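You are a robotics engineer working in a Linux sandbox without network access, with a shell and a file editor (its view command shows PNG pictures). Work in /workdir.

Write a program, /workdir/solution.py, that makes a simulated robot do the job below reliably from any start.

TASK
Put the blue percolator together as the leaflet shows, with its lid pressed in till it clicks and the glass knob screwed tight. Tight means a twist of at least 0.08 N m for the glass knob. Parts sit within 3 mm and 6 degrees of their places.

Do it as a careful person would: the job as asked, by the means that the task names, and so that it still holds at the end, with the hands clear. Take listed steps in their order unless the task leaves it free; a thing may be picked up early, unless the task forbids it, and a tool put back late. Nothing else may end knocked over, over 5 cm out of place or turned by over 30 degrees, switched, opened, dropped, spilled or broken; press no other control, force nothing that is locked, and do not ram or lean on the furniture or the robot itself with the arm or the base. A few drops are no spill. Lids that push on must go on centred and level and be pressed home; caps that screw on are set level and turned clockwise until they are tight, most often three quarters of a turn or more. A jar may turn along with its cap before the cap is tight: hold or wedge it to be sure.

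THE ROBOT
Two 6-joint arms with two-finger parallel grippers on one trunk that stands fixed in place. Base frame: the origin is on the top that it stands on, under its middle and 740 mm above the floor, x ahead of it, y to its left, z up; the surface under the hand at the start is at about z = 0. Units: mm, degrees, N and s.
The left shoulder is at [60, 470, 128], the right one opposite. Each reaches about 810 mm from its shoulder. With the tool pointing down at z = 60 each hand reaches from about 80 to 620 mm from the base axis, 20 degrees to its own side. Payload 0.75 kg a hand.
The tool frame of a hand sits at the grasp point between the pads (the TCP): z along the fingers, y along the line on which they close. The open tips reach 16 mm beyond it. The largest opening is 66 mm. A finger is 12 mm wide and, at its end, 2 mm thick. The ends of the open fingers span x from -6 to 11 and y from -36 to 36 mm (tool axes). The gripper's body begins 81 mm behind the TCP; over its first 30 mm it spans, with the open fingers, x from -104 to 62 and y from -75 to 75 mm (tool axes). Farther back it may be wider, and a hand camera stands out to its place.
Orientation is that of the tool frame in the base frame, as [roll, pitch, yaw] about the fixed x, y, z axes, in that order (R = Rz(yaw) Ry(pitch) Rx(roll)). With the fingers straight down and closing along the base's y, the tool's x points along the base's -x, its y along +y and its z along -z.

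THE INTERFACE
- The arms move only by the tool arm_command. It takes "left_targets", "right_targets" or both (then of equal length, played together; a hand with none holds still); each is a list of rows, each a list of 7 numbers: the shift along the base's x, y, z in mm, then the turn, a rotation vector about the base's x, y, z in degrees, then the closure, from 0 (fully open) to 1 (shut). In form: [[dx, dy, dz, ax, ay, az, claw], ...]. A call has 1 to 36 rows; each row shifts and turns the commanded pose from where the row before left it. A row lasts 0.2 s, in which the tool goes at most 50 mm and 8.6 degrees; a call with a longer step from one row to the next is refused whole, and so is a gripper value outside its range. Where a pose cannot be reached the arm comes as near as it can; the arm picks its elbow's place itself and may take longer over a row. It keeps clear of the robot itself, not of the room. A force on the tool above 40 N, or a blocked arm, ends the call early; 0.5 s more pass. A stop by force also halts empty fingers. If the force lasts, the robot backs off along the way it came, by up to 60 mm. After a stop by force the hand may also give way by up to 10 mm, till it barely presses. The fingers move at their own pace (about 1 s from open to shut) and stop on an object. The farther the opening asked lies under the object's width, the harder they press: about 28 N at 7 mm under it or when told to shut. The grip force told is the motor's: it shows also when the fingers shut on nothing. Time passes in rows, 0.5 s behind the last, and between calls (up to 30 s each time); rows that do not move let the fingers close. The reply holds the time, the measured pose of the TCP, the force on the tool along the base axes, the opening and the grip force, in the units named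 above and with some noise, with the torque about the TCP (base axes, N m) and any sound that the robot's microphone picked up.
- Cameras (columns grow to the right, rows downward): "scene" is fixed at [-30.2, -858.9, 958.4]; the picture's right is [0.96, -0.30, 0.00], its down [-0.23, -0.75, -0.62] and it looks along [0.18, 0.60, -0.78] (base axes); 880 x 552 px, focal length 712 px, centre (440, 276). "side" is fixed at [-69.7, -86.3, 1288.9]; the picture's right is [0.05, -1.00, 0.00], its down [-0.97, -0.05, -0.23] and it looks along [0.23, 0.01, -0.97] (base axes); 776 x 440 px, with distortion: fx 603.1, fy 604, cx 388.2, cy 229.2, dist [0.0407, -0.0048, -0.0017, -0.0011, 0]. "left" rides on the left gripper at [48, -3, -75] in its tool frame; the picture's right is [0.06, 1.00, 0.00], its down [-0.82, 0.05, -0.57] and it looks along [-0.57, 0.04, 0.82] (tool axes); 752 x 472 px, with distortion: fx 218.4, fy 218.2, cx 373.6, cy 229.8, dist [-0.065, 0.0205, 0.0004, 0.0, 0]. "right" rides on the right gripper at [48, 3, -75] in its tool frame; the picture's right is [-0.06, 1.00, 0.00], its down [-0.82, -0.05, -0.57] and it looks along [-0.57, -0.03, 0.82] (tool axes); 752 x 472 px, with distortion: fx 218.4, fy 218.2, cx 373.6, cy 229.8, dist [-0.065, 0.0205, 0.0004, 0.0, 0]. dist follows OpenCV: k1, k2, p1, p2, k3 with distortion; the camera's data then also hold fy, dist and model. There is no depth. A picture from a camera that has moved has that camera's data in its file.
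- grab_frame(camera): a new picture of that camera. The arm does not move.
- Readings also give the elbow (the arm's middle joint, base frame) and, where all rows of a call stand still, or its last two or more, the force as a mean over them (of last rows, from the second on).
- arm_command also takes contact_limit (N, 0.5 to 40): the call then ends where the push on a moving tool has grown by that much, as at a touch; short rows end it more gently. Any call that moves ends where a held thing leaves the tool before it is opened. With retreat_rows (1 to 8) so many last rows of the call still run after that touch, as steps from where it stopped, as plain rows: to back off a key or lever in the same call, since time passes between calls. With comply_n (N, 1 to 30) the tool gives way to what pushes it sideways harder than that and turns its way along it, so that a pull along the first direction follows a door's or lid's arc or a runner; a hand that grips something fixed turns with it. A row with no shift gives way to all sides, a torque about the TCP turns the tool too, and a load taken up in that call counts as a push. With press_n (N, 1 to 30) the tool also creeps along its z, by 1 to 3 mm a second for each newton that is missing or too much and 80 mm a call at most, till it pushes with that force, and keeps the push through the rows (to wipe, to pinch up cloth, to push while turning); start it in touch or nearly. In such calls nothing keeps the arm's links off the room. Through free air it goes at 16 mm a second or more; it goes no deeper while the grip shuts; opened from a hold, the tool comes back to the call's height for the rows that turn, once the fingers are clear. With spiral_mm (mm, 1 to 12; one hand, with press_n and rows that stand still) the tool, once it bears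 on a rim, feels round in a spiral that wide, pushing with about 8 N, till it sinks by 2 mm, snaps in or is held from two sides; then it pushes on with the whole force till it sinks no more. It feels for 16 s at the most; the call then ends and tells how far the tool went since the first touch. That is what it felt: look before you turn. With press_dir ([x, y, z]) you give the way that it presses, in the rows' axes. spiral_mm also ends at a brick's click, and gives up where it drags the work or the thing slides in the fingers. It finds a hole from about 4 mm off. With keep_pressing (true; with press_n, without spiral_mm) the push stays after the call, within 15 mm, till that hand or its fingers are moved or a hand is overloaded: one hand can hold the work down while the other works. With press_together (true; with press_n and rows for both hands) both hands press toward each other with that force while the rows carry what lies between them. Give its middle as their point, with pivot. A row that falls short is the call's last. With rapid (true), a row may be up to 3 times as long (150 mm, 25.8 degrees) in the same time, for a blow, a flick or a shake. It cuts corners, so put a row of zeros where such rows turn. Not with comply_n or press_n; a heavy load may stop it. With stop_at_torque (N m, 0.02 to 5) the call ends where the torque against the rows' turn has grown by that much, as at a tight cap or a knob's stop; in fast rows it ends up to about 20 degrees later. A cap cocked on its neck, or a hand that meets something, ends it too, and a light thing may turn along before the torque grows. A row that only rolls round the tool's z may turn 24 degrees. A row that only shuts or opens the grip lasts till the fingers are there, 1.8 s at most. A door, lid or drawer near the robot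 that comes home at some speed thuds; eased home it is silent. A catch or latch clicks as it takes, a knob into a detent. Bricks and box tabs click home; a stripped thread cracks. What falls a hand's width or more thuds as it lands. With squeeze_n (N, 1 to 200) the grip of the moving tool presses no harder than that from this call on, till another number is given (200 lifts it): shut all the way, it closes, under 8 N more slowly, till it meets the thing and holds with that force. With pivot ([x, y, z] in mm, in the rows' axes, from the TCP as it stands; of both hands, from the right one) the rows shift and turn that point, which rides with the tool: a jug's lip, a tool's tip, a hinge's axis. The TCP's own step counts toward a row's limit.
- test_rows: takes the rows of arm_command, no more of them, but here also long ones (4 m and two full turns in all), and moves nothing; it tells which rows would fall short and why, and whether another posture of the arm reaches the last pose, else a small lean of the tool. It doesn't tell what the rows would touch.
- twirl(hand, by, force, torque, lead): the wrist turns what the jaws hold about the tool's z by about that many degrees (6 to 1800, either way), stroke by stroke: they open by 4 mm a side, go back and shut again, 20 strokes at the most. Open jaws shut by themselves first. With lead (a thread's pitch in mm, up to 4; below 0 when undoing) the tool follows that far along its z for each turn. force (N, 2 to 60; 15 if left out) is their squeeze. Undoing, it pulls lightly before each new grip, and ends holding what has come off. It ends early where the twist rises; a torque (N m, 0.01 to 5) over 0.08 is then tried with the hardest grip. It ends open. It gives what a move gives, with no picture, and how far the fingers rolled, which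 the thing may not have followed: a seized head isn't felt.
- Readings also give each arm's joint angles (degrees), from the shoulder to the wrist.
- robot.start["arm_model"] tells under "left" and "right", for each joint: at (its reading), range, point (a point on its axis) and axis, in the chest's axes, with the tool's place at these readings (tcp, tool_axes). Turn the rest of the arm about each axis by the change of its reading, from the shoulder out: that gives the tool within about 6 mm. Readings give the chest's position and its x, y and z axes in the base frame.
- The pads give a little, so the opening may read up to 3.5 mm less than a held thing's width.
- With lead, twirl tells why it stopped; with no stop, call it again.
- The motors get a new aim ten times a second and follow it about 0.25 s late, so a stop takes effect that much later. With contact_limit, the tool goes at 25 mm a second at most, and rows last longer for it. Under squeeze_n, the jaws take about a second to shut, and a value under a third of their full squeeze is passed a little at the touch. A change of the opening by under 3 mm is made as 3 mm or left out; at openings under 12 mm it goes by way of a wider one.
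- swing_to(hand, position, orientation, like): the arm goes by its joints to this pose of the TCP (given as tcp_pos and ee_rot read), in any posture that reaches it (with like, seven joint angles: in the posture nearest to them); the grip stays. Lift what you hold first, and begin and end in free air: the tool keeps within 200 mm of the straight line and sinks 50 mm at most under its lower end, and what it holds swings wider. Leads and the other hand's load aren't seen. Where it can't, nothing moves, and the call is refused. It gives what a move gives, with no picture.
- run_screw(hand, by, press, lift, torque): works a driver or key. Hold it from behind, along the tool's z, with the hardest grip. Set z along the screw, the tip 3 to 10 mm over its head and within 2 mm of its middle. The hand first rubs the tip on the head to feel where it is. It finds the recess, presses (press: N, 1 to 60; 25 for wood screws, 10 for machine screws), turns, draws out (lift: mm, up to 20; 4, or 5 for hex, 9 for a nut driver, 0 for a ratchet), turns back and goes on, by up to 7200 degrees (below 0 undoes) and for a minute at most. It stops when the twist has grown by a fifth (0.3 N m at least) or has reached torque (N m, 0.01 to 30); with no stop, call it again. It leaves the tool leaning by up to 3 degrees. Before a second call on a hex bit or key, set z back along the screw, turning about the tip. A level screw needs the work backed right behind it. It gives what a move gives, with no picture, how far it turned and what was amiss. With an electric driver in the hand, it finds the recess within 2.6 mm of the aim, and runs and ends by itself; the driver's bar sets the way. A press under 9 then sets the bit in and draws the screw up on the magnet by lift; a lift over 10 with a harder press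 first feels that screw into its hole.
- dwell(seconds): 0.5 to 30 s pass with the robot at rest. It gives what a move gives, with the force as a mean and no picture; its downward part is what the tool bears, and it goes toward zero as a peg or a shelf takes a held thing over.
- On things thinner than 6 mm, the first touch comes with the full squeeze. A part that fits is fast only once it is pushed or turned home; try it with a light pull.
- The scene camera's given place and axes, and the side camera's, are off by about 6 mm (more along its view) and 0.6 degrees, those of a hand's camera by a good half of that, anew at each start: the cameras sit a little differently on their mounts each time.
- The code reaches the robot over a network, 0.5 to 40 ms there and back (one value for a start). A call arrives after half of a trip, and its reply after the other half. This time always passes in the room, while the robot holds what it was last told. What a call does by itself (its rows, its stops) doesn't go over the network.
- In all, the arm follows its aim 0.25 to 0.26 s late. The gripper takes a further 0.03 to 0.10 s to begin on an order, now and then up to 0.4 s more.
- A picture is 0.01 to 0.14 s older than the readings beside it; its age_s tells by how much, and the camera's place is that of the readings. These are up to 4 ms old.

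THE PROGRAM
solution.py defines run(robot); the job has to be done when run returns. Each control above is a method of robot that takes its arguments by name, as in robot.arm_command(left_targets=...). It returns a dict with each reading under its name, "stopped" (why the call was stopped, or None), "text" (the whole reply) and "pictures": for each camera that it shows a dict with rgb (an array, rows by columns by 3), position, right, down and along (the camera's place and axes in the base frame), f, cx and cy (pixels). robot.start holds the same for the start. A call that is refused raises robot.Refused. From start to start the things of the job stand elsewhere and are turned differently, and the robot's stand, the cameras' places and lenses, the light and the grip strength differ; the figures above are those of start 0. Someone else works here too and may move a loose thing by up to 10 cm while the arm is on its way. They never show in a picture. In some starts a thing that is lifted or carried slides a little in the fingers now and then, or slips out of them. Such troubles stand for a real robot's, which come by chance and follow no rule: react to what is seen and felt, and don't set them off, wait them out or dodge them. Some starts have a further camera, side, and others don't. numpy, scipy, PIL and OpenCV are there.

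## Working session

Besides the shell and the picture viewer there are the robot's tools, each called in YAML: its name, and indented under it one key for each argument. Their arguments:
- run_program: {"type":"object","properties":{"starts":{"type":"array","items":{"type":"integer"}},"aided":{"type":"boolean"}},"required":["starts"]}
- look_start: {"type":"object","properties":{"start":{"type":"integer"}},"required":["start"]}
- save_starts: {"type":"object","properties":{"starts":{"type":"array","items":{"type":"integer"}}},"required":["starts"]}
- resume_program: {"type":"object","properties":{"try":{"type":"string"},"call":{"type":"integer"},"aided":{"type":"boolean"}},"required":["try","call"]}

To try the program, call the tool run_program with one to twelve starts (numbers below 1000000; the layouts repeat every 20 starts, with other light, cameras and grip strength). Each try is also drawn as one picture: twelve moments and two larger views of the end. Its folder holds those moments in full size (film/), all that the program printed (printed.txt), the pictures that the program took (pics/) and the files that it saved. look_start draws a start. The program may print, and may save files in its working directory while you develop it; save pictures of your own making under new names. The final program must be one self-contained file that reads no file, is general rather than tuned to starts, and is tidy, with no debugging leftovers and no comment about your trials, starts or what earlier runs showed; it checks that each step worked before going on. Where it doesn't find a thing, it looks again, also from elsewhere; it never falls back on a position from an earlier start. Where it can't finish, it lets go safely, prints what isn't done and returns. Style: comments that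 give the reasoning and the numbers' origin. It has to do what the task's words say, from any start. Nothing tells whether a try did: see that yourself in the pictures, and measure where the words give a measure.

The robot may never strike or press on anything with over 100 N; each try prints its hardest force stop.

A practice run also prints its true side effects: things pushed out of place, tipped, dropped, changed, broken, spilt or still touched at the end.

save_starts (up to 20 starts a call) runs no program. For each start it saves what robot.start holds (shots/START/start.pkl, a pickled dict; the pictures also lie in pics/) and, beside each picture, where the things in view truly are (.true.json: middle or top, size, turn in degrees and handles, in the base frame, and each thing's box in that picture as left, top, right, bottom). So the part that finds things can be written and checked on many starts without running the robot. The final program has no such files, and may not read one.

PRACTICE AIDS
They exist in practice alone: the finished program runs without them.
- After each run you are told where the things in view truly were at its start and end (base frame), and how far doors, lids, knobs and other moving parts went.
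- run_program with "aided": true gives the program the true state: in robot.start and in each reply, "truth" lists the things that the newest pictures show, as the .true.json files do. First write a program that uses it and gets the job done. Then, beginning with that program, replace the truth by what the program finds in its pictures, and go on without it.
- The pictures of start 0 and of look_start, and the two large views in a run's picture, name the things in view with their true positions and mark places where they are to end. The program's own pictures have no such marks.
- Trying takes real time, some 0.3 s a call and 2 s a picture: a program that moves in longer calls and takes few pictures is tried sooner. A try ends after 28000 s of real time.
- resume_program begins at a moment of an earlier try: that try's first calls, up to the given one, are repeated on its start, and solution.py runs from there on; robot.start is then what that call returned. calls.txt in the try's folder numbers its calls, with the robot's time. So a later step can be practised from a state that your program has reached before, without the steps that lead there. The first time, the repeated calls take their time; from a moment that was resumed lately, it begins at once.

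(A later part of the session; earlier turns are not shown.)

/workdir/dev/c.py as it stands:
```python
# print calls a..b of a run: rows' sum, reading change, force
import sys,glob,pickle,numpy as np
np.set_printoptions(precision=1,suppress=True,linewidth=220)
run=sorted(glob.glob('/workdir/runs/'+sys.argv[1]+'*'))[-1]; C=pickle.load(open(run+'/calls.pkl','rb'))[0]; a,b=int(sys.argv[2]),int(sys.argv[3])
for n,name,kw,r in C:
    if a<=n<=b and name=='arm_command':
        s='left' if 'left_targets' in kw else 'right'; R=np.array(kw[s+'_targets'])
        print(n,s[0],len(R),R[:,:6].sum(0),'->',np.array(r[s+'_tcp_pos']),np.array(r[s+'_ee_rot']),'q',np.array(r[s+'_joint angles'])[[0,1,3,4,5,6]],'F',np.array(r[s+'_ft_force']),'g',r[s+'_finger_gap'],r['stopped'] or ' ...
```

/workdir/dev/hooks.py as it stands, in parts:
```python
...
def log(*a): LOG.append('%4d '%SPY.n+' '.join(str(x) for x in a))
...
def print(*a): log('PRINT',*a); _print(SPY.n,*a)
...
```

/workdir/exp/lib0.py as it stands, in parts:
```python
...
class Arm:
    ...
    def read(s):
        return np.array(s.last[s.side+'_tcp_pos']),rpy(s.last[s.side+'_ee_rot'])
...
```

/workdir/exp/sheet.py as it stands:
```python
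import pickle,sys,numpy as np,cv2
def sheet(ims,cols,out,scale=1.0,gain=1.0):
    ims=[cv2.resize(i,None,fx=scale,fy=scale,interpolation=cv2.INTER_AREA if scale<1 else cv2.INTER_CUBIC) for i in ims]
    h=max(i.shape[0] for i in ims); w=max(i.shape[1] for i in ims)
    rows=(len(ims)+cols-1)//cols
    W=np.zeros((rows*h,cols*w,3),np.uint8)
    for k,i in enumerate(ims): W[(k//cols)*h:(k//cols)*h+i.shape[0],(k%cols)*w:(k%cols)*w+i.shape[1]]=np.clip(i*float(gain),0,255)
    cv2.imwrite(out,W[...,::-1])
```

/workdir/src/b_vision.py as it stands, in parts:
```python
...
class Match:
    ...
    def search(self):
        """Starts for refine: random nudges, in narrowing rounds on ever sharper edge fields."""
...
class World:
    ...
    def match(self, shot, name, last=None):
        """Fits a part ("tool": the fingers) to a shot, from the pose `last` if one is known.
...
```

```bash
cd /workdir && cat > dev/slide.py <<'EOF'
# in-hand pose per grasp, from the logs
import sys,glob,re
for d in sorted(sum([glob.glob('/workdir/runs/%s*'%a) for a in sys.argv[1:]],[])):
    o=[];cur=None
    try: L=open(d+'/log.txt').read().split('\n')
    except: continue
    for l in L:
        m=re.match(r'\s*(\d+) pick (\w+) (\w+)',l)
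        if m: cur=[m[3],m[1],[]]; o.append(cur)
        m=re.search(r'hand \[\s*(\S+)\s+(\S+)\s+([^\s\]]+)\s*\] lean \[\s*(\S+)\s+([^\s\]]+)\s*\] gap (\S+)',l)
        if m and cur: cur[2].append((float(m[1]),float(m[3]),float(m[4])))
        if 'left the tool' in l and '!!' in l and cur: cur[2].append(None)
    s=[]
    for n,c,v in o:
        w=[x for x in v if x]
        dz=max(x[1] for x in w)-min(x[1] for x in w) if w else 0
        dl=max(x[2] for x in w)-min(x[2] for x in w) if w else 0
        s.append('%s z%.0f+%.1f l%.0f%s'%(n[:3],w[0][1] if w else 0,dz,dl,' LOST' if None in v else ''))
    print(d.split('/')[-1],' | '.join(s))
EOF
python3 dev/slide.py 015 016 017 020
```

```text
015_start13 ste z0+0.0 l0 | ste z0+0.0 l0 | ste z0+0.0 l0 | ste z0+0.0 l0 | ste z136+4.2 l1 | bas z0+0.0 l0 | bas z44+0.5 l0 | pla z27+0.6 l2 | lid z37+0.2 l0 | kno z29+1.3 l1
016_start0 ste z139+1.9 l0 | bas z0+0.0 l0 | bas z44+0.0 l0 | bas z45+0.2 l0 | pla z27+0.9 l1 | pla z27+0.1 l0 | lid z38+0.0 l0 | kno z30+0.5 l1
016_start1 ste z136+6.1 l3 | bas z0+0.0 l0 | bas z46+0.1 l0 | pla z28+0.7 l0 | lid z37+0.7 l2
016_start2 ste z138+2.4 l1 | bas z46+0.4 l0 | pla z28+0.5 l0 | lid z39+2.4 l13 LOST
016_start7 ste z139+0.1 l0 | ste z139+2.0 l1 | bas z0+0.0 l0 | bas z46+0.1 l1 | pla z27+0.3 l0 | lid z39+0.0 l1 | kno z32+0.0 l1
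017_start1 ste z137+1.8 l1 | bas z45+0.2 l0 | pla z0+0.0 l0 | pla z26+0.3 l1 | lid z37+0.5 l0 | kno z31+0.2 l0 | kno z29+0.6 l1
017_start12 ste z136+1.4 l1 | bas z46+0.1 l0 | bas z44+1.2 l1 | pla z26+0.5 l1 | pla z25+0.1 l1 | lid z38+0.4 l0 | kno z30+1.3 l1
017_start17 ste z130+2.5 l1 | bas z45+0.0 l0 | pla z0+0.0 l0 | pla z26+0.1 l1 | lid z39+0.1 l0 | kno z31+0.1 l1
017_start2 ste z139+2.0 l1 | bas z45+0.6 l0 | pla z26+0.6 l1 | lid z38+0.1 l0 | kno z0+0.0 l0 LOST | kno z31+0.2 l0 | kno z32+0.0 l2 | kno z29+0.5 l0
017_start3 ste z138+1.4 l0 | bas z46+0.1 l0 | pla z0+0.0 l0 | pla z27+0.2 l1 | lid z40+0.1 l0 | kno z29+0.2 l0 | kno z29+0.0 l1
017_start6 ste z129+0.5 l1 | bas z43+0.4 l0 | bas z45+0.1 l0 | pla z26+0.1 l0 | pla z27+0.2 l1 | lid z39+0.1 l0 | kno z31+0.2 l0 | kno z30+0.4 l1
020_start2 ste z124+1.8 l1 | bas z43+0.5 l0 | pla z27+1.2 l1 LOST
020_start44 ste z127+5.7 l2 | bas z44+0.1 l0 | bas z44+0.2 l0 | pla z26+0.3 l0 | pla z26+0.4 l1 | lid z39+0.6 l0 | kno z24+0.0 l0
020_start45 ste z124+0.9 l1 | bas z0+0.0 l0 | bas z43+0.1 l0 | bas z43+0.0 l0 | pla z26+0.1 l0 | pla z25+0.3 l0 | lid z38+0.1 l0 | kno z23+0.5 l2
020_start48 ste z124+0.3 l0 | ste z125+0.8 l0 | bas z44+0.0 l0 | bas z41+0.2 l0 | pla z28+0.0 l0 | pla z25+0.1 l1 | lid z38+0.0 l0 LOST | lid z38+1.7 l0 | kno z24+0.9 l2
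020_start49 ste z124+0.2 l0 | ste z125+0.7 l0 | bas z40+0.1 l0 | pla z26+0.2 l0 | pla z27+0.1 l1 | lid z39+0.0 l0 | kno z24+0.5 l2
020_start50 ste z125+1.0 l0 | bas z0+0.0 l0 | bas z0+0.0 l0 LOST | bas z45+0.7 l1 | pla z28+0.1 l1 | lid z37+0.0 l0 LOST | lid z0+0.0 l0 | lid z0+0.0 l0 | lid z0+0.0 l0 | lid z0+0.0 l0 | lid z0+0.0 l0 | lid z0+0.0 l0 | lid z0+0.0 l0 | lid z0+0.0 l0
020_start51 ste z122+1.1 l1 | bas z43+0.0 l0 | bas z43+0.1 l0 | pla z26+0.2 l0 | pla z27+0.2 l1 | lid z38+0.1 l0 | kno z24+0.4 l0
020_start54 ste z0+0.0 l0 | ste z119+0.5 l1 | bas z0+0.0 l0 | bas z0+0.0 l0 | bas z0+0.0 l0 | bas z0+0.0 l0 | bas z0+0.0 l0 | bas z0+0.0 l0 | bas z42+0.0 l0 | bas z47+0.6 l0 | pla z26+0.1 l0 | pla z27+0.3 l1 | lid z39+0.1 l0 | kno z24+0.1 l1
020_start55 ste z124+2.2 l1 | bas z44+0.1 l0 | bas z44+0.0 l0 | pla z28+0.3 l0 | lid z38+0.0 l0 | kno z0+0.0 l0 | kno z0+0.0 l0 | kno z0+0.0 l0 | kno z0+0.0 l0 | kno z0+0.0 l0 | kno z0+0.0 l0 | kno z0+0.0 l0 | kno z0+0.0 l0 | kno z0+0.0 l0
020_start56 
020_start58 ste z124+1.1 l1 | bas z42+0.1 l0 | bas z44+0.3 l0 | pla z27+0.3 l1 | lid z39+0.0 l0 | kno z25+0.0 l0
020_start59 ste z125+0.1 l0 | ste z125+4.6 l1 | bas z42+0.1 l0 | pla z26+0.2 l0 | lid z38+0.1 l0 | kno z24+0.4 l0
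```

```bash
cd /workdir && python3 dev/c.py 020_start2 228 241 | cut -c1-200; python3 dev/c.py 020_start50 139 148 | cut -c1-200;  python3 dev/sh.py 020_start2 214 244 && cat dev/sh.py
```

```text
228 l 1 [-0.5 -0.2 -2.   0.   0.   0. ] -> [244.   69.6 165.1] [-178.     0.1  116.8] q [64.4 16.5 80.   2.  83.4  1. ] F [ 3.9 -6.5  2.3] g 18.0 
229 l 1 [ 0.  0. -2.  0.  0.  0.] -> [243.6  69.8 162.7] [-178.     0.   116.8] q [64.5 16.5 80.5  2.  83.   1. ] F [ 4.1 -7.8  2.2] g 18.0 
230 l 1 [ 0.  0. -6.  0.  0.  0.] -> [243.3  70.2 156.8] [-178.     0.1  116.8] q [64.5 16.5 81.6  2.  81.8  1. ] F [ 3.2 -6.2  3.3] g 18.0 
231 l 1 [ 0.   0.  -4.7  0.   0.   0. ] -> [243.2  69.9 154.1] [-178.     0.3  116.8] q [64.5 16.5 82.2  2.  81.   1. ] F [ 2.5 -3.7  2.8] g 18.0 
232 l 1 [ 0.   0.  -2.5  0.   0.   0. ] -> [243.4  69.6 152.5] [-178.     0.4  116.8] q [64.5 16.5 82.4  2.  80.6  1. ] F [ 3.1 -3.9  3. ] g 18.0 
233 l 1 [ 0.   0.  -1.2  0.   0.   0. ] -> [243.2  69.4 152. ] [-178.     0.5  116.8] q [64.5 16.5 82.5  2.  80.4  1. ] F [ 1.6 -2.6  2.4] g 18.0 
234 l 1 [ 0.  0. -1.  0.  0.  0.] -> [243.3  70.  150.4] [-178.     0.4  116.8] q [64.5 16.5 82.8  2.  80.3  1. ] F [ 2.4 -2.5  2.8] g 18.0 
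235 l 1 [ 0.2 -0.5 -2.   0.   0.   0. ] -> [243.1  69.8 149.3] [-178.     0.5  116.9] q [64.5 16.5 83.   2.  80.   1. ] F [ 2.2 -5.2  7. ] g 18.0 
236 l 1 [ 0.  0. -2.  0.  0.  0.] -> [243.3  69.2 149.5] [-178.     0.7  116.9] q [64.5 16.5 83.   2.  79.7  1. ] F [ 2.5 -5.5 10. ] g 18.0 
237 l 3 [-0.   0.4 39.9 -0.   0.  -0.3] -> [243.6  70.1 177.4] [-178.1   -0.4  116.8] q [64.5 16.4 77.7  2.  86.2  1.1] F [-0.5  1.5 -4.7] g 18.0 
238 l 1 [-0.3 -0.5 12.  -1.  -0.4 -0.2] -> [244.1  68.7 186. ] [-178.    -0.1  116.5] q [64.5 16.4 76.1  2.  87.5  0.8] F [ 1.6 -3.1 -3.7] g 18.0 
239 l 2 [ 0.   0.3 25.8 -0.  -0.  -0.2] -> [244.2  68.7 211.2] [-178.     0.4  116.3] q [64.4 16.1 71.8  2.  91.8  0.8] F [ 1.1 -2.3 -4.6] g 8.1 
240 l 4 [ 19.7 -37.   -5.8   2.    1.2   0.4] -> [244.1  68.7 212.5] [-178.     0.4  116.3] q [64.4 16.1 71.6  2.  91.9  0.8] F [ 0.3 -1.   0.3] g 0.0 stopped in row 1 (left hand): the held thing left
241 l 3 [0. 0. 0. 0. 0. 0.] -> [244.   68.7 212.5] [-178.     0.4  116.3] q [64.4 16.1 71.6  2.  91.9  0.8] F [ 0.5 -1.1  0.5] g 9.9 
139 l 1 [ 0.  0. -2.  0.  0.  0.] -> [189.9 197.5  45.1] [178.7 -12.4 113.9] q [ 65.5   8.3 117.7  -1.5  66.4   0. ] F [ 0.8 -0.2  5.4] g 25.5 
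140 l 1 [ 0.   0.  -1.9  0.   0.   0. ] -> [190.  197.   43.9] [178.7 -12.3 113.9] q [ 65.5   8.4 117.8  -1.5  66.2   0. ] F [ 1.6 -0.2  8.4] g 25.5 
141 l 1 [ 0.  0. -1.  0.  0.  0.] -> [190.1 197.   43.9] [178.7 -12.3 113.9] q [ 65.5   8.4 117.8  -1.5  66.2   0. ] F [-0.9  1.6 13.5] g 25.2 
142 l 1 [0. 0. 0. 0. 0. 0.] -> [190.1 196.9  43.9] [178.7 -12.3 113.9] q [ 65.5   8.4 117.8  -1.5  66.1   0. ] F [ 0.6  0.6 12.8] g 25.2 
144 l 3 [0. 0. 0. 0. 0. 0.] -> [189.9 197.5  41. ] [178.8 -12.7 113.9] q [ 65.4   8.9 117.8  -1.5  66.   -0.1] F [ 1.7 -3.5  7.1] g 13.5 
145 l 3 [ 0.1  0.1 35.1  0.  -0.1  0.1] -> [188.3 201.9  66.3] [178.7 -14.  114. ] q [ 65.4   6.2 116.   -1.5  71.8  -0.1] F [ 0.4 -0.9 -5.3] g 13.5 
146 l 1 [ 1.7 -4.3  9.8 -1.2 -0.5  0.1] -> [189.5 197.4  76.2] [178.8 -12.8 114.1] q [ 65.4   5.2 114.9  -1.4  72.7  -0.1] F [ 1.2 -0.7 -5.7] g 14.2 
147 l 1 [0. 0. 0. 0. 0. 0.] -> [189.8 196.7  77.1] [178.8 -12.8 114.1] q [ 65.4   5.2 114.7  -1.4  72.9  -0.1] F [ 0.6 -0.8  0.7] g 0.0 stopped in row 1 (left hand): the held thing left the tool; the 
148 l 3 [0. 0. 0. 0. 0. 0.] -> [189.8 196.7  77.1] [178.8 -12.8 114.1] q [ 65.4   5.2 114.7  -1.4  72.9  -0.1] F [ 1.1 -0.5  1.7] g 10.0 
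2
import sys,glob,cv2
sys.path.insert(0,'/workdir/exp'); from sheet import sheet
run=sorted(glob.glob('/workdir/runs/'+sys.argv[1]+'*'))[-1]; F=sorted(glob.glob(run+'/dbg/*.jpg'))
sel=sys.argv[2:]
if sel and '-' in sel[0]: a,b=map(int,sel[0].split('-')); F=[f for f in F if a<=int(f[-8:-4])<=b]
elif sel: F=[f for f in F if str(int(f[-8:-4])) in sel]
cols=1 if len(F)==1 else 2 if len(F)<=4 else 3 if len(F)<=9 else 4
sheet([cv2.imread(f)[...,::-1] for f in F],cols,'/workdir/tmp/a.png',scale=min(1,1.5/cols)); print(len(F))
```

```bash
cd /workdir
python3 dev/sh.py 020_start2 214 244; awk '$1>=345 && $1<=382' runs/020_start55/log.txt | cut -c1-330; python3 dev/c.py 020_start55 352 366 | cut -c1-200; echo; awk '$1>=120 && $1<=215' runs/020_start54/log.txt | cut -c1-230
```

```text
2
 350   look lid 0.65/155/s0 
 350   seat [ -0.2  -0.4 128.4] lean 0.8 {lid [228.0, -234.0] t0 y-141 z129.0} {pot [227.0, -234.0] t0 y-175 z0.0}
 350 add knob
 350 pick right knob 0
 355   look knob 0.71/53/s1 pot 0.71/25/s1 
 358   look knob 0.59/53/s1 ~pot 0.69/20/s0 
 362   approach 4 calls [-0.7 -0.1 -0.5] drag 5.1
 364    !! None right hand out of reach, approached as far as the arm can: row 1 (row 1: the arm would meet the robot's body; short by 6.0 mm and 0.0 degrees)
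 364 PRINT Setback: the right arm stopped: out of reach.
 364 recover
 366 pick right knob 0
 371   look knob 0.72/53/s0 pot 0.71/25/s1 
 374   look knob 0.64/54/s2 ~pot 0.65/20/s0 
 379   approach 5 calls [-0.  -0.5 -0.2] drag 5.0
 381    !! None right hand out of reach, approached as far as the arm can: row 1 (row 1: the arm would meet the robot's body; short by 6.0 mm and 0.0 degrees)
 381 PRINT Setback: the right arm stopped: out of reach.
 381 recover
352 r 11 [ -49.2 -174.   -63.5   -0.4    0.6  -41.4] -> [ 177.8 -406.5  137.1] [ 179.7    0.  -167.8] q [ 27.8 -43.2 142.9   0.3  80.2  15.4] F [ 0.5 -0.4  3.7] g 58.4 
353 r 1 [  1.6   0.2 -26.8  -0.1   0.6  -0.1] -> [ 178.8 -407.3  109.6] [ 179.5   -0.6 -168.2] q [ 26.9 -41.  147.3   0.7  74.2  14.9] F [-0.7  0.4  3.8] g 58.4 
354 r 1 [0. 0. 0. 0. 0. 0.] -> [ 178.9 -407.2  109.1] [ 179.5   -0.5 -168.2] q [ 26.9 -41.  147.4   0.7  74.   14.9] F [-0.8 -0.1  4.6] g 58.4 
356 r 2 [  0.6   0.8 -48.7  -0.3   0.1   0.2] -> [ 179.5 -406.8   61.2] [ 179.6   -0.8 -167.9] q [ 27.1 -35.1 154.5   0.6  61.4  14.6] F [ 0.4 -0.7  3.9] g 58.4 
357 r 1 [0. 0. 0. 0. 0. 0.] -> [ 180.1 -406.5   59.8] [ 179.6   -0.7 -167.9] q [ 27.1 -34.9 154.6   0.6  61.   14.6] F [-0.3 -0.1  4.9] g 58.4 
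359 r 1 [ 0.  0. -4.  0.  0.  0.] -> [ 180.  -406.5   56.8] [ 179.6   -0.8 -167.9] q [ 27.1 -34.4 155.    0.6  60.1  14.5] F [ 0.5 -0.1  5.1] g 58.4 
360 r 1 [ 0.  0. -4.  0.  0.  0.] -> [ 180.  -406.6   53. ] [ 179.6   -0.7 -167.8] q [ 27.  -33.8 155.5   0.6  59.   14.5] F [-0.2 -0.2  4.7] g 58.4 
361 r 1 [ 0.   0.  -2.1  0.   0.   0. ] -> [ 180.6 -406.3   51.2] [ 179.7   -0.8 -167.8] q [ 27.  -33.3 155.6   0.6  58.3  14.5] F [-0.1 -0.5  5.1] g 58.4 
362 r 1 [-0.8 -0.4  0.   0.   0.   0. ] -> [ 180.2 -406.5   50.9] [ 179.7   -0.8 -167.8] q [ 27.  -33.3 155.7   0.6  58.3  14.5] F [0.3 0.9 3.9] g 58.4 
363 r 1 [ 0.  0. -6.  0.  0.  0.] -> [ 179.8 -406.7   46.5] [ 179.7   -0.7 -167.8] q [ 27.  -32.7 156.4   0.6  57.   14.4] F [0.1 0.9 5.7] g 58.4 
364 r 1 [ 0.  0. -6.  0.  0.  0.] -> [ 179.8 -406.7   46.5] [ 179.7   -0.7 -167.8] q [ 27.  -32.7 156.4   0.6  57.   14.4] F [-0.4  0.3  5.2] g 58.4 
365 r 5 [ 0.1  0.6 69.8  0.1  0.1  0.2] -> [ 177.4 -407.   111.1] [ 179.7   -1.5 -167.5] q [ 27.3 -40.6 146.8   0.7  75.1  14.6] F [ 0.8  1.3 -4.1] g 58.4 
366 r 1 [ 2.5  0.9  5.2  0.2 -0.7 -0.1] -> [ 180.6 -406.   116.6] [ 179.6   -0.8 -167.6] q [ 27.  -40.8 145.9   0.6  75.7  14.4] F [ 0.2  0.4 -4.6] g 58.4 

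 123   lower False 14 calls [-1.2 -2.7 -7.1] F 11.8 drag 4.6
 123 leave right stem 70.37128407337141
 129   look stem 0.57/151/s1 pot 0.93/150/s0 ~basket 0.16/155/s16 ~plate 0.30/114/s22 
 129   seat [0.2 1.1 5.8] lean 0.7 {stem [151.0, -171.0] t0 y54 z4.0} {pot [152.0, -171.0] t0 y29 z0.0}
 129 add basket
 129 pick right basket 0
 134   look ~basket 0.13/209/s12 ~plate 0.11/138/s6 
 134 PRINT Setback: the basket isn't where it was.
 134 recover
 135 seek basket [266.3  26.5   0. ]
 139   look ~plate 0.60/18/s15 ~stem 0.10/79/s9 ~pot 0.16/219/s6 
 139 found pot [12.3 -2. ] lid [ 6.2 -4. ] knob [ 1.6 -2.1] plate [-42.  -31.5] stem [13.4 -0.8] basket [-46.5 -24.8] handle [27.0] leaflet None {pot [152.0, -171.0] t0 y29 z0.0}
 139 pick right basket 0
 145   look ~basket 0.10/209/s2 ~plate 0.22/129/s39 
 145 PRINT Setback: the basket isn't where it was.
 145 recover
 148 seek basket [277.5  26.2   0. ]
 152   look ~plate 0.51/16/s19 ~stem 0.12/63/s7 ~pot 0.20/219/s8 
 152 found pot [12.2 -2. ] lid [ 6.2 -4. ] knob [ 1.6 -2. ] plate [-42.  -31.6] stem [13.4 -0.8] basket [-46.5 -24.7] handle [27.0] leaflet None {pot [152.0, -171.0] t0 y29 z0.0}
 152 pick right basket 0
 158   look ~basket 0.10/208/s4 ~plate 0.46/119/s56 
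 158 PRINT Setback: the basket isn't where it was.
 158 recover
 159 seek basket [277.5  26.3   0. ]
 163   look ~plate 0.54/18/s13 ~stem 0.17/56/s7 ~pot 0.18/219/s5 
 163 found pot [12.2 -1.9] lid [ 6.2 -3.9] knob [ 1.7 -2. ] plate [-42.  -31.6] stem [13.3 -0.8] basket [-46.5 -24.9] handle [27.0] leaflet None {pot [152.0, -171.0] t0 y29 z0.0}
 163 pick right basket 0
 169   look ~basket 0.11/198/s2 ~plate 0.49/119/s48 
 169 PRINT Setback: the basket isn't where it was.
 169 recover
 170 seek basket [277.5  26.1   0. ]
 174   look ~plate 0.58/20/s18 ~stem 0.15/71/s3 ~pot 0.19/219/s9 
 174 found pot [12.1 -1.9] lid [ 6.2 -3.9] knob [ 1.7 -1.9] plate [-42.  -31.6] stem [13.3 -0.8] basket [-46.6 -24.7] handle [27.0] leaflet None {pot [152.0, -171.0] t0 y29 z0.0}
 174 pick right basket 0
 180   look ~basket 0.31/131/s43 ~plate 0.70/118/s53 plate 0.71/117/s29 
 180 PRINT Setback: the basket isn't where it was.
 180 recover
 182 seek basket [275.1  25.9   0. ]
 186   look ~stem 0.16/59/s6 ~pot 0.18/220/s9 
 186 found pot [ 4.4 -0.8] lid [4.5 0.3] knob [3.9 1. ] plate [-19.9 -19.7] stem [5.6 0.4] basket [-48.9 -25.4] handle [27.0] leaflet None {pot [152.0, -171.0] t0 y29 z0.0}
 186 pick right basket 0
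 192   look ~basket 0.31/155/s38 plate 0.65/139/s4 
 195   look ~basket 0.08/177/s1 plate 0.64/123/s4 
 195 PRINT Setback: the basket isn't where it was.
 195 recover
 198 seek basket [309.7  46.4  -0. ]
 202   look ~plate 0.51/137/s22 plate 0.50/137/s9 
 206   look stem 0.53/122/s9 pot 0.78/217/s2 
 206 found pot [ 0.  -1.4] lid [3.2 1.5] knob [4.6 1.7] plate [-33.9 -22. ] stem [ 1.2 -0. ] basket [-7.7  1.3] handle [27.0] leaflet None {pot [152.0, -171.0] t0 y29 z0.0}
 206 pick left basket 0
 212   look ~basket 0.26/197/s21 ~pot 0.35/20/s10 
 215   look basket 0.73/177/s12 
```

View /workdir/tmp/a.png

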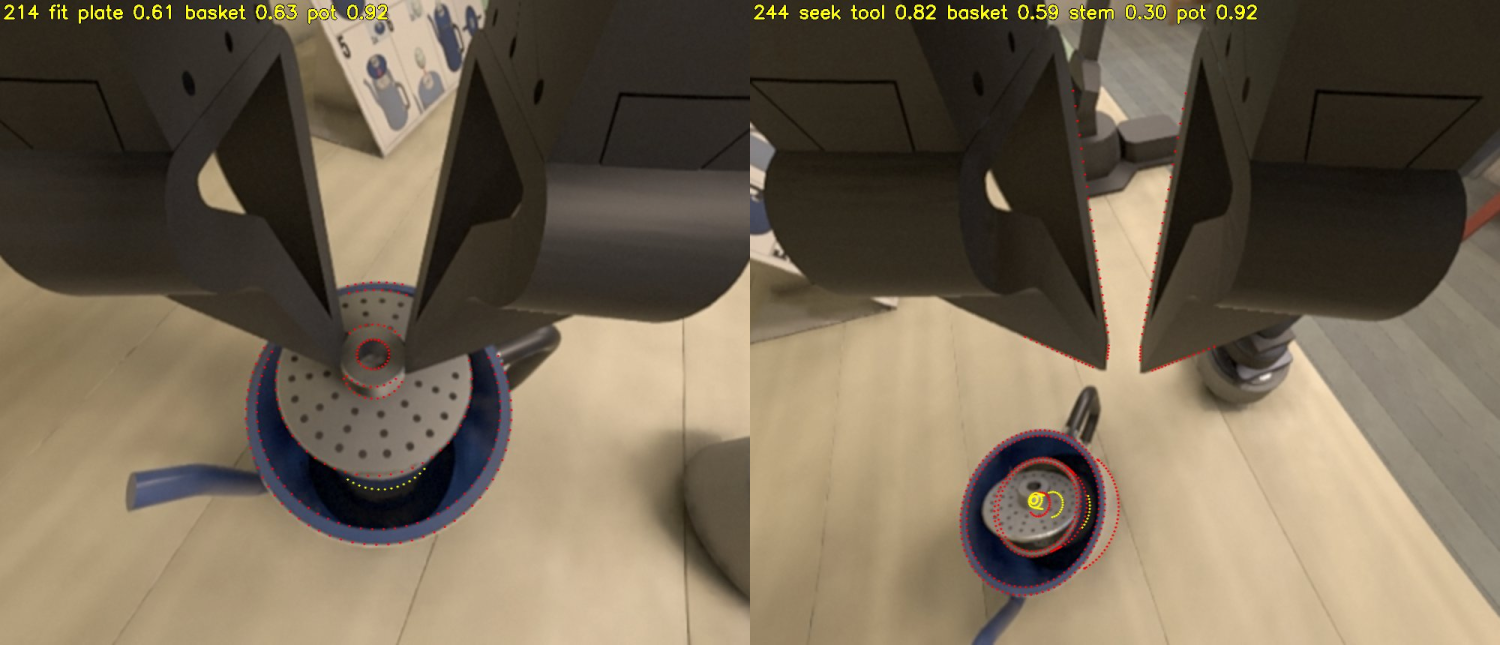

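```bash
cd /workdir && python3 - <<'EOF'
import glob,re
R={}
for d in sorted(glob.glob('runs/01[67]*')+glob.glob('runs/020*')):
    try: L=open(d+'/log.txt').read().split('\n')
    except: continue
    cur=None
    for l in L:
        m=re.match(r'\s*\d+ fit \w+ (\w+)',l)
        if m: cur=m[1]; last=None
        m=re.search(r'lower (\w+) \d+ calls \[\s*(\S+)\s+(\S+)\s+([^\s\]]+)\s*\]',l)
        if m and cur: last=m
        if cur and re.match(r'\s*\d+ (leave|press_home|screw|PRINT)',l) and last:
            R.setdefault(cur,[]).append('%.1f'%(-float(last[4])-7)); cur=None
for k,v in R.items(): print(k,' '.join(v))
EOF
awk '$1<=125' runs/020_start54/log.txt | cut -c1-250; python3 dev/sh.py 020_start54 1-50
```

```text
stem 1.6 -7.1 3.8 -7.1 -7.5 3.9 -6.5 3.4 1.2 1.3 0.5 2.7 1.6 0.7 -0.1 1.0 6.0 0.4 0.2 -0.6 1.1 0.3 0.1 0.7 0.3 4.2
lid 1.3 5.8 1.6 2.5 1.9 -0.6 1.5 1.1 1.4 1.4 1.2 2.3 1.6 -6.6 1.4 0.2 1.0 1.5 2.0
knob -0.7 -1.8 -0.7 2.4 -4.3 -0.6 -1.1 -2.4 0.6 -1.2 -0.8 -1.2 -0.5 -2.4 -0.9 -1.9
basket 0.1 2.3 -0.7 -0.2 0.0 -1.2 -0.6 -0.4 -0.4 -0.4 -1.0 0.5 -0.6 -2.4 -0.7 -0.2 -0.2
plate 1.0 -1.0 -0.8 0.9 -1.4 -0.5 3.5 -0.7 -0.7 -0.5 -0.9 -0.5 -1.0 -2.1 -0.9 -0.3 -1.0
   0 add stem
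   4   look  
   7   look  
  10   look  
  13   look  
  16   look  
  20   look  
  23   look  
  26   look  
  29   look  
  32   look  
  35   look  
  35 found pot [15.8 -1. ] lid [ 7.6 -6. ] knob [ 1.  -4.4] stem [-67.1 -31.1] plate [-40.4 -30.1] basket [-55.4 -23.4] handle [27.0] leaflet None {pot [152.0, -171.0] t0 y29 z0.0}
  35 pick right stem 0
  40   look ~stem 0.09/150/s13 ~pot 0.35/24/s3 ~basket 0.20/79/s13 
  40 PRINT Setback: the stem isn't where it was.
  40 recover
  40 seek stem [305.9 -94.1   0. ]
  43   look pot 0.81/217/s0 ~basket 0.19/78/s8 
  43 found pot [15.5 -0.9] lid [ 7.5 -5.8] knob [ 1.1 -4.2] plate [-40.5 -30.2] basket [-55.6 -23.5] stem [20.7 -9.5] handle [27.0] leaflet None {pot [152.0, -171.0] t0 y29 z0.0}
  43 pick right stem 12.0
  48   look stem 0.68/155/s2 ~basket 0.06/224/s15 ~plate 0.14/127/s15 
  51   look stem 0.62/153/s1 ~basket 0.11/224/s35 ~plate 0.40/23/s19 
  56   approach 5 calls [ 0.   0.5 -0.8] drag 3.4
  63   lower True 7 calls [ 0.5  0.7 -0.3] F 2.7 drag 4.0
  66   lower True 3 calls [0.1 0.2 1. ] F 4.8 drag 4.8
  68   look stem 0.60/157/s0 ~basket 0.08/190/s20 
  74   look stem 0.64/134/s1 ~basket 0.07/225/s3 ~plate 0.23/57/s31 | hand [ 29.2   0.3 119. ] lean [-13.8  -0.2] gap 7.4 {stem [373.0, -62.0] t1 y32 z35.0}
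  74 fit right stem 70.37128407337141
  78   look stem 0.65/131/s1 pot 0.85/173/s1 | hand [ 29.1   0.2 118.8] lean [-13.4  -0.1] gap 7.4 {stem [151.0, -174.0] t1 y52 z160.0}
  82   approach 3 calls [-1.   0.6 -0.5] drag 4.8
  84   look stem 0.64/131/s0 pot 0.87/170/s0 | hand [ 29.1   0.2 118.6] lean [-13.3  -0.1] gap 7.4 {stem [152.0, -173.0] t1 y52 z145.0}
  86   approach 2 calls [-0.9  0.3  0.4] drag 5.2
  95   lower True 9 calls [ 1.1 -1.1  0.3] F 3.9 drag 4.3
  97   look stem 0.67/112/s1 pot 0.87/129/s1 ~basket 0.20/119/s9 ~plate 0.11/134/s10 | hand [ 29.1   0.1 118.5] lean [-13.2   0. ] gap 7.4 {stem [150.0, -172.0] t1 y52 z27.0}
 109   approach 12 calls [0.9 1.2 1.1] drag 4.7
 123   lower False 14 calls [-1.2 -2.7 -7.1] F 11.8 drag 4.6
 123 leave right stem 70.37128407337141
14
```

View /workdir/tmp/a.png

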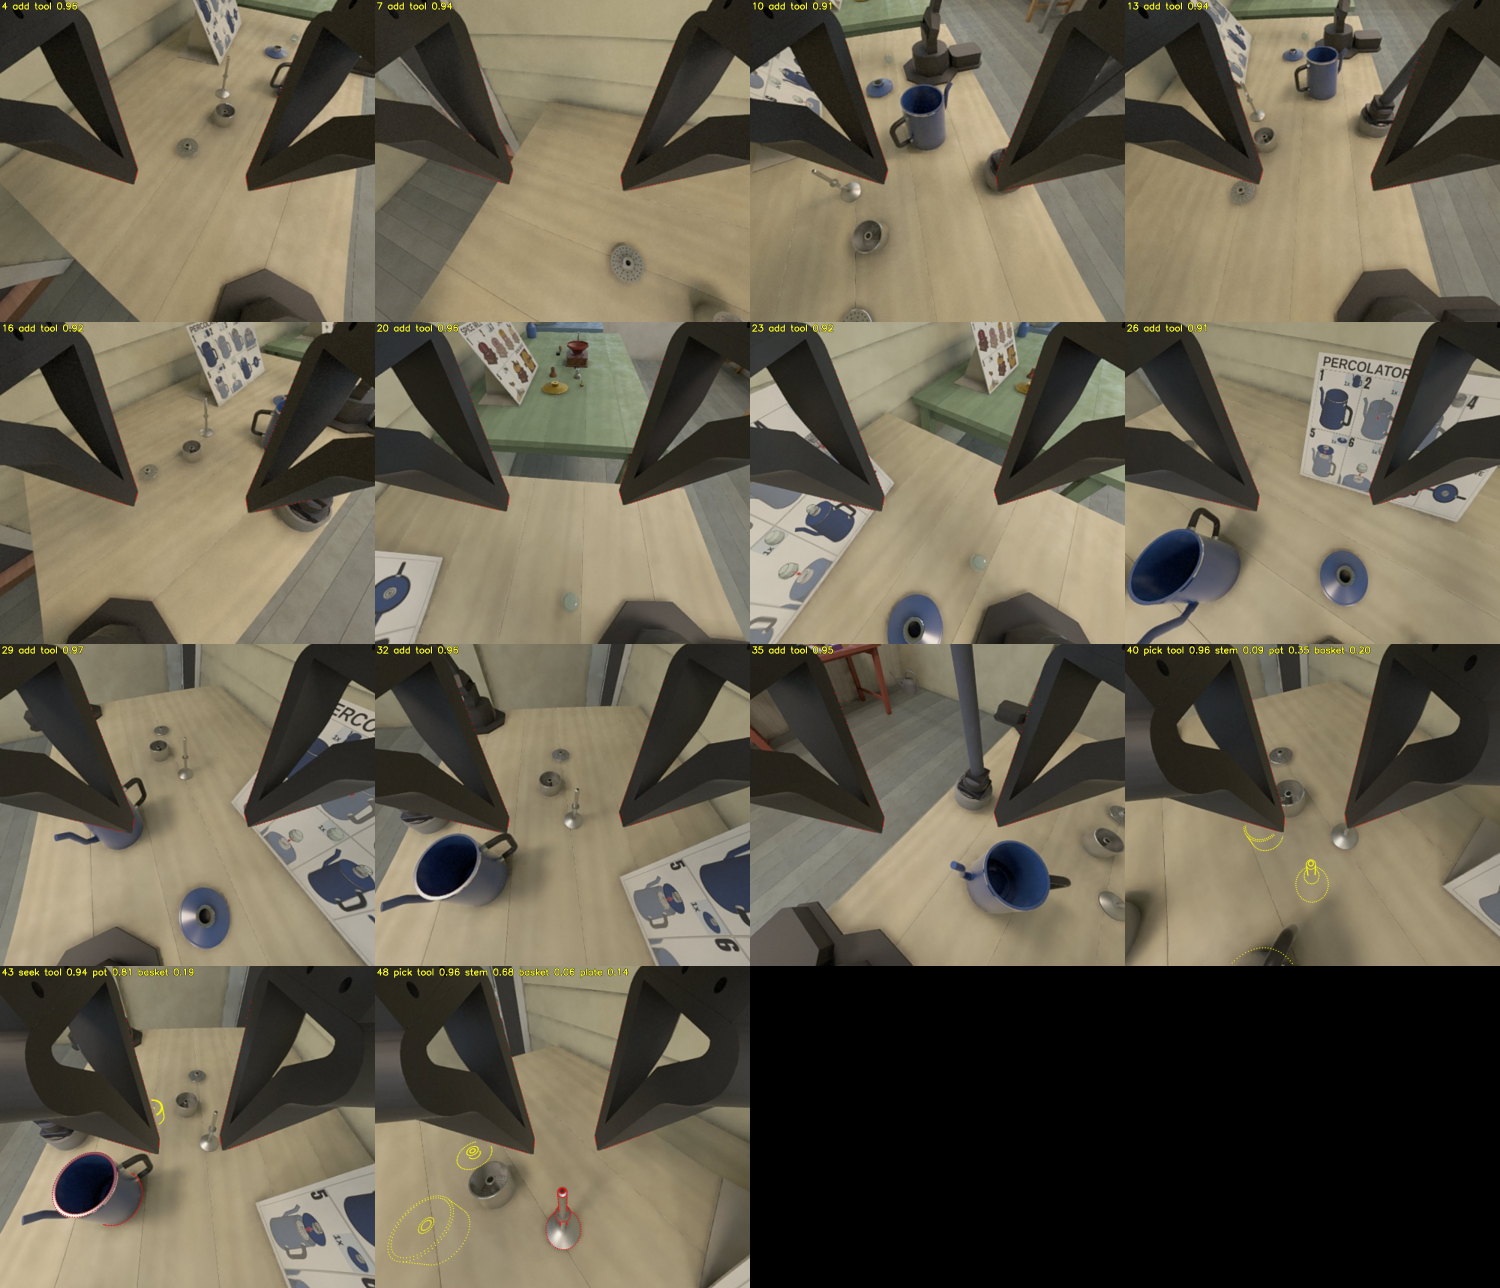

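```bash
cd /workdir && cat dev/off.py dev/t10.py; cat > dev/t12.py <<'EOF'
# replay the first survey of a run, with every match
exec(open('/workdir/dev/off.py').read())
EOF
```

```text
# offline helpers
import sys,glob,pickle,time,os
os.environ.setdefault('OMP_NUM_THREADS','1'); os.environ.setdefault('OPENBLAS_NUM_THREADS','1')
sys.path.insert(0,'/workdir/exp')
exec(compile(''.join(open(f).read() for f in sorted(glob.glob('/workdir/src/*.py'))),'all_src','exec'))
from sheet import sheet
np.set_printoptions(precision=2,suppress=True,linewidth=200)
NAMES={'percolator pot':'pot','pump stem':'stem','percolator basket':'basket','spreader plate':'plate','percolator lid':'lid','glass knob':'knob','leaflet':'leaflet'}
def load(run):
    L=pickle.load(open(f'/workdir/runs/{run}/log.pkl','rb')); M={}
    for sd in ('left','right'):
        A=[inverse(read_pose(l['state'],sd))@camera_pose(l['pictures'][sd]) for l in L if sd in l['pictures']]
        if A: A=np.mean(A,0); M[sd]=pose(A[:3,3],nearest_rotation(A[:3,:3]))
    S=[]
    for l in L:
        c=list(l['pictures'])[0]
        s=Shot(l['pictures'][c],c,M[c],l['state'][c+'_finger_gap']) if c in M else None; S.append(s)
    T={NAMES[t['name']]:t for l in L for t in l.get('truth',[])}
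    import json
    for f in glob.glob('/workdir/shots/%d/pics/*.true.json'%(int(run.split('start')[1])%20)):
        for t in json.load(open(f))['things']: T.setdefault(NAMES[t['name']],t)
    return S,T
def draw(shot,ms,crop=None,zoom=3,gam=.7,mask=False):
    im=((shot.rgb/255)**gam*255).astype(np.uint8)
    if mask: im[shot.free==0]=im[shot.free==0]//2+np.array([0,60,0],np.uint8)
    P=[m.project(m.shift)[0] for m in ms]
    if crop is None and sum(map(len,P)):
        A=np.vstack(P); c=(A.min(0)+A.max(0))/2; h=max(np.ptp(A,axis=0).max()/2+8,24); crop=(c[0]-h,c[1]-h,2*h,2*h); zoom=200/h
    if crop is None: crop=(176,0,400,400); zoom=1
    x0,y0,w,h=crop
    out=cv2.warpAffine(im,np.array([[zoom,0,-x0*zoom],[0,zoom,-y0*zoom]],float),(int(round(w*zoom)),int(round(h*zoom))),flags=cv2.INTER_CUBIC)
    for p in P:
        for q in p: cv2.circle(out,tuple(np.round((q-[x0,y0])*zoom*16).astype(int)),16,(255,0,0),-1,cv2.LINE_AA,4)
    return out
def label(im,t):
    cv2.putText(im,t,(4,16),0,.5,(0,0,0),3); cv2.putText(im,t,(4,16),0,.5,(255,255,0),1); return im
import json
def picture(run,n,cam):
    f=f'/workdir/runs/{run}/pics/%03d_{cam}'%n; p=json.load(open(f+'.json')); p['rgb']=cv2.imread(f+'.png')[...,::-1]; return p
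def load2(run,want=lambda n,tag:True):
    out=[]; calls,shots=pickle.load(open(f'/workdir/runs/{run}/calls.pkl','rb'))[:2]
    files=sorted(k for k in (int(os.path.basename(f).split('_')[0]) for f in glob.glob(f'/workdir/runs/{run}/pics/*.png')) if k)
    grabs=[c[0] for c in calls if c[1]=='grab_frame']; file=dict(zip(grabs[::-1],files[::-1]))
    for n,tag,side,mount,gap,before,truth in shots:
        if not want(n,tag): continue
        k=max(c[0] for c in calls if c[1]=='grab_frame' and c[0]<=n and c[2]['camera']==side)
        s=Shot(picture(run,file[k],side),side,mount,gap); W=World(); W.x,W.P,W.anchor,W.holder,W.leaflet=before[:5]; W.on=before[6] if len(before)>6 else {n:'pot' if not W.holder[n] and W.where(n)[2,3]>2 else None for n in W.anchor}; W.mask_fingers(s)
        s.n,s.tag,s.W,s.truth,s.run=n,tag,W,truth,run; out.append(s)
    return out
exec(open('/workdir/dev/off.py').read())
run=sys.argv[1]; S=load2(run,lambda n,tag:n>36); rng=np.random.default_rng(1); out=[]
import copy
for s in S[:60]:
    W=s.W; tint(W,s)
    for name in list(W.anchor):
        if W.holder[name] or norm(W.seen_from(s,name)[:3,3])>550: continue
        m=W.match(s,name)
        if m.count: out.append((1,name,m.share,m.count,m.reach,m.surprise,m.whole))
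        for wide in (0,1):
            V=copy.deepcopy(W); d=way(rng.uniform(0,360))*rng.uniform(25,90)
            grp=[name] if V.where(name)[2,3]<2 and name!='pot' else [n for n in V.anchor if not V.holder[n] and (n=='pot' or V.where(n)[2,3]>2)]
            for n in grp: V.anchor[n]=shifted(V.anchor[n],*d[:2])
            if wide: V.doubt(grp,[6,6,0,0,0,0])
            m=V.match(s,name)
            if m.count: out.append((0,name,m.share,m.count,m.reach,m.surprise,m.whole))
pickle.dump(out,open('/workdir/tmp/m_%s.pkl'%run,'wb'))
```

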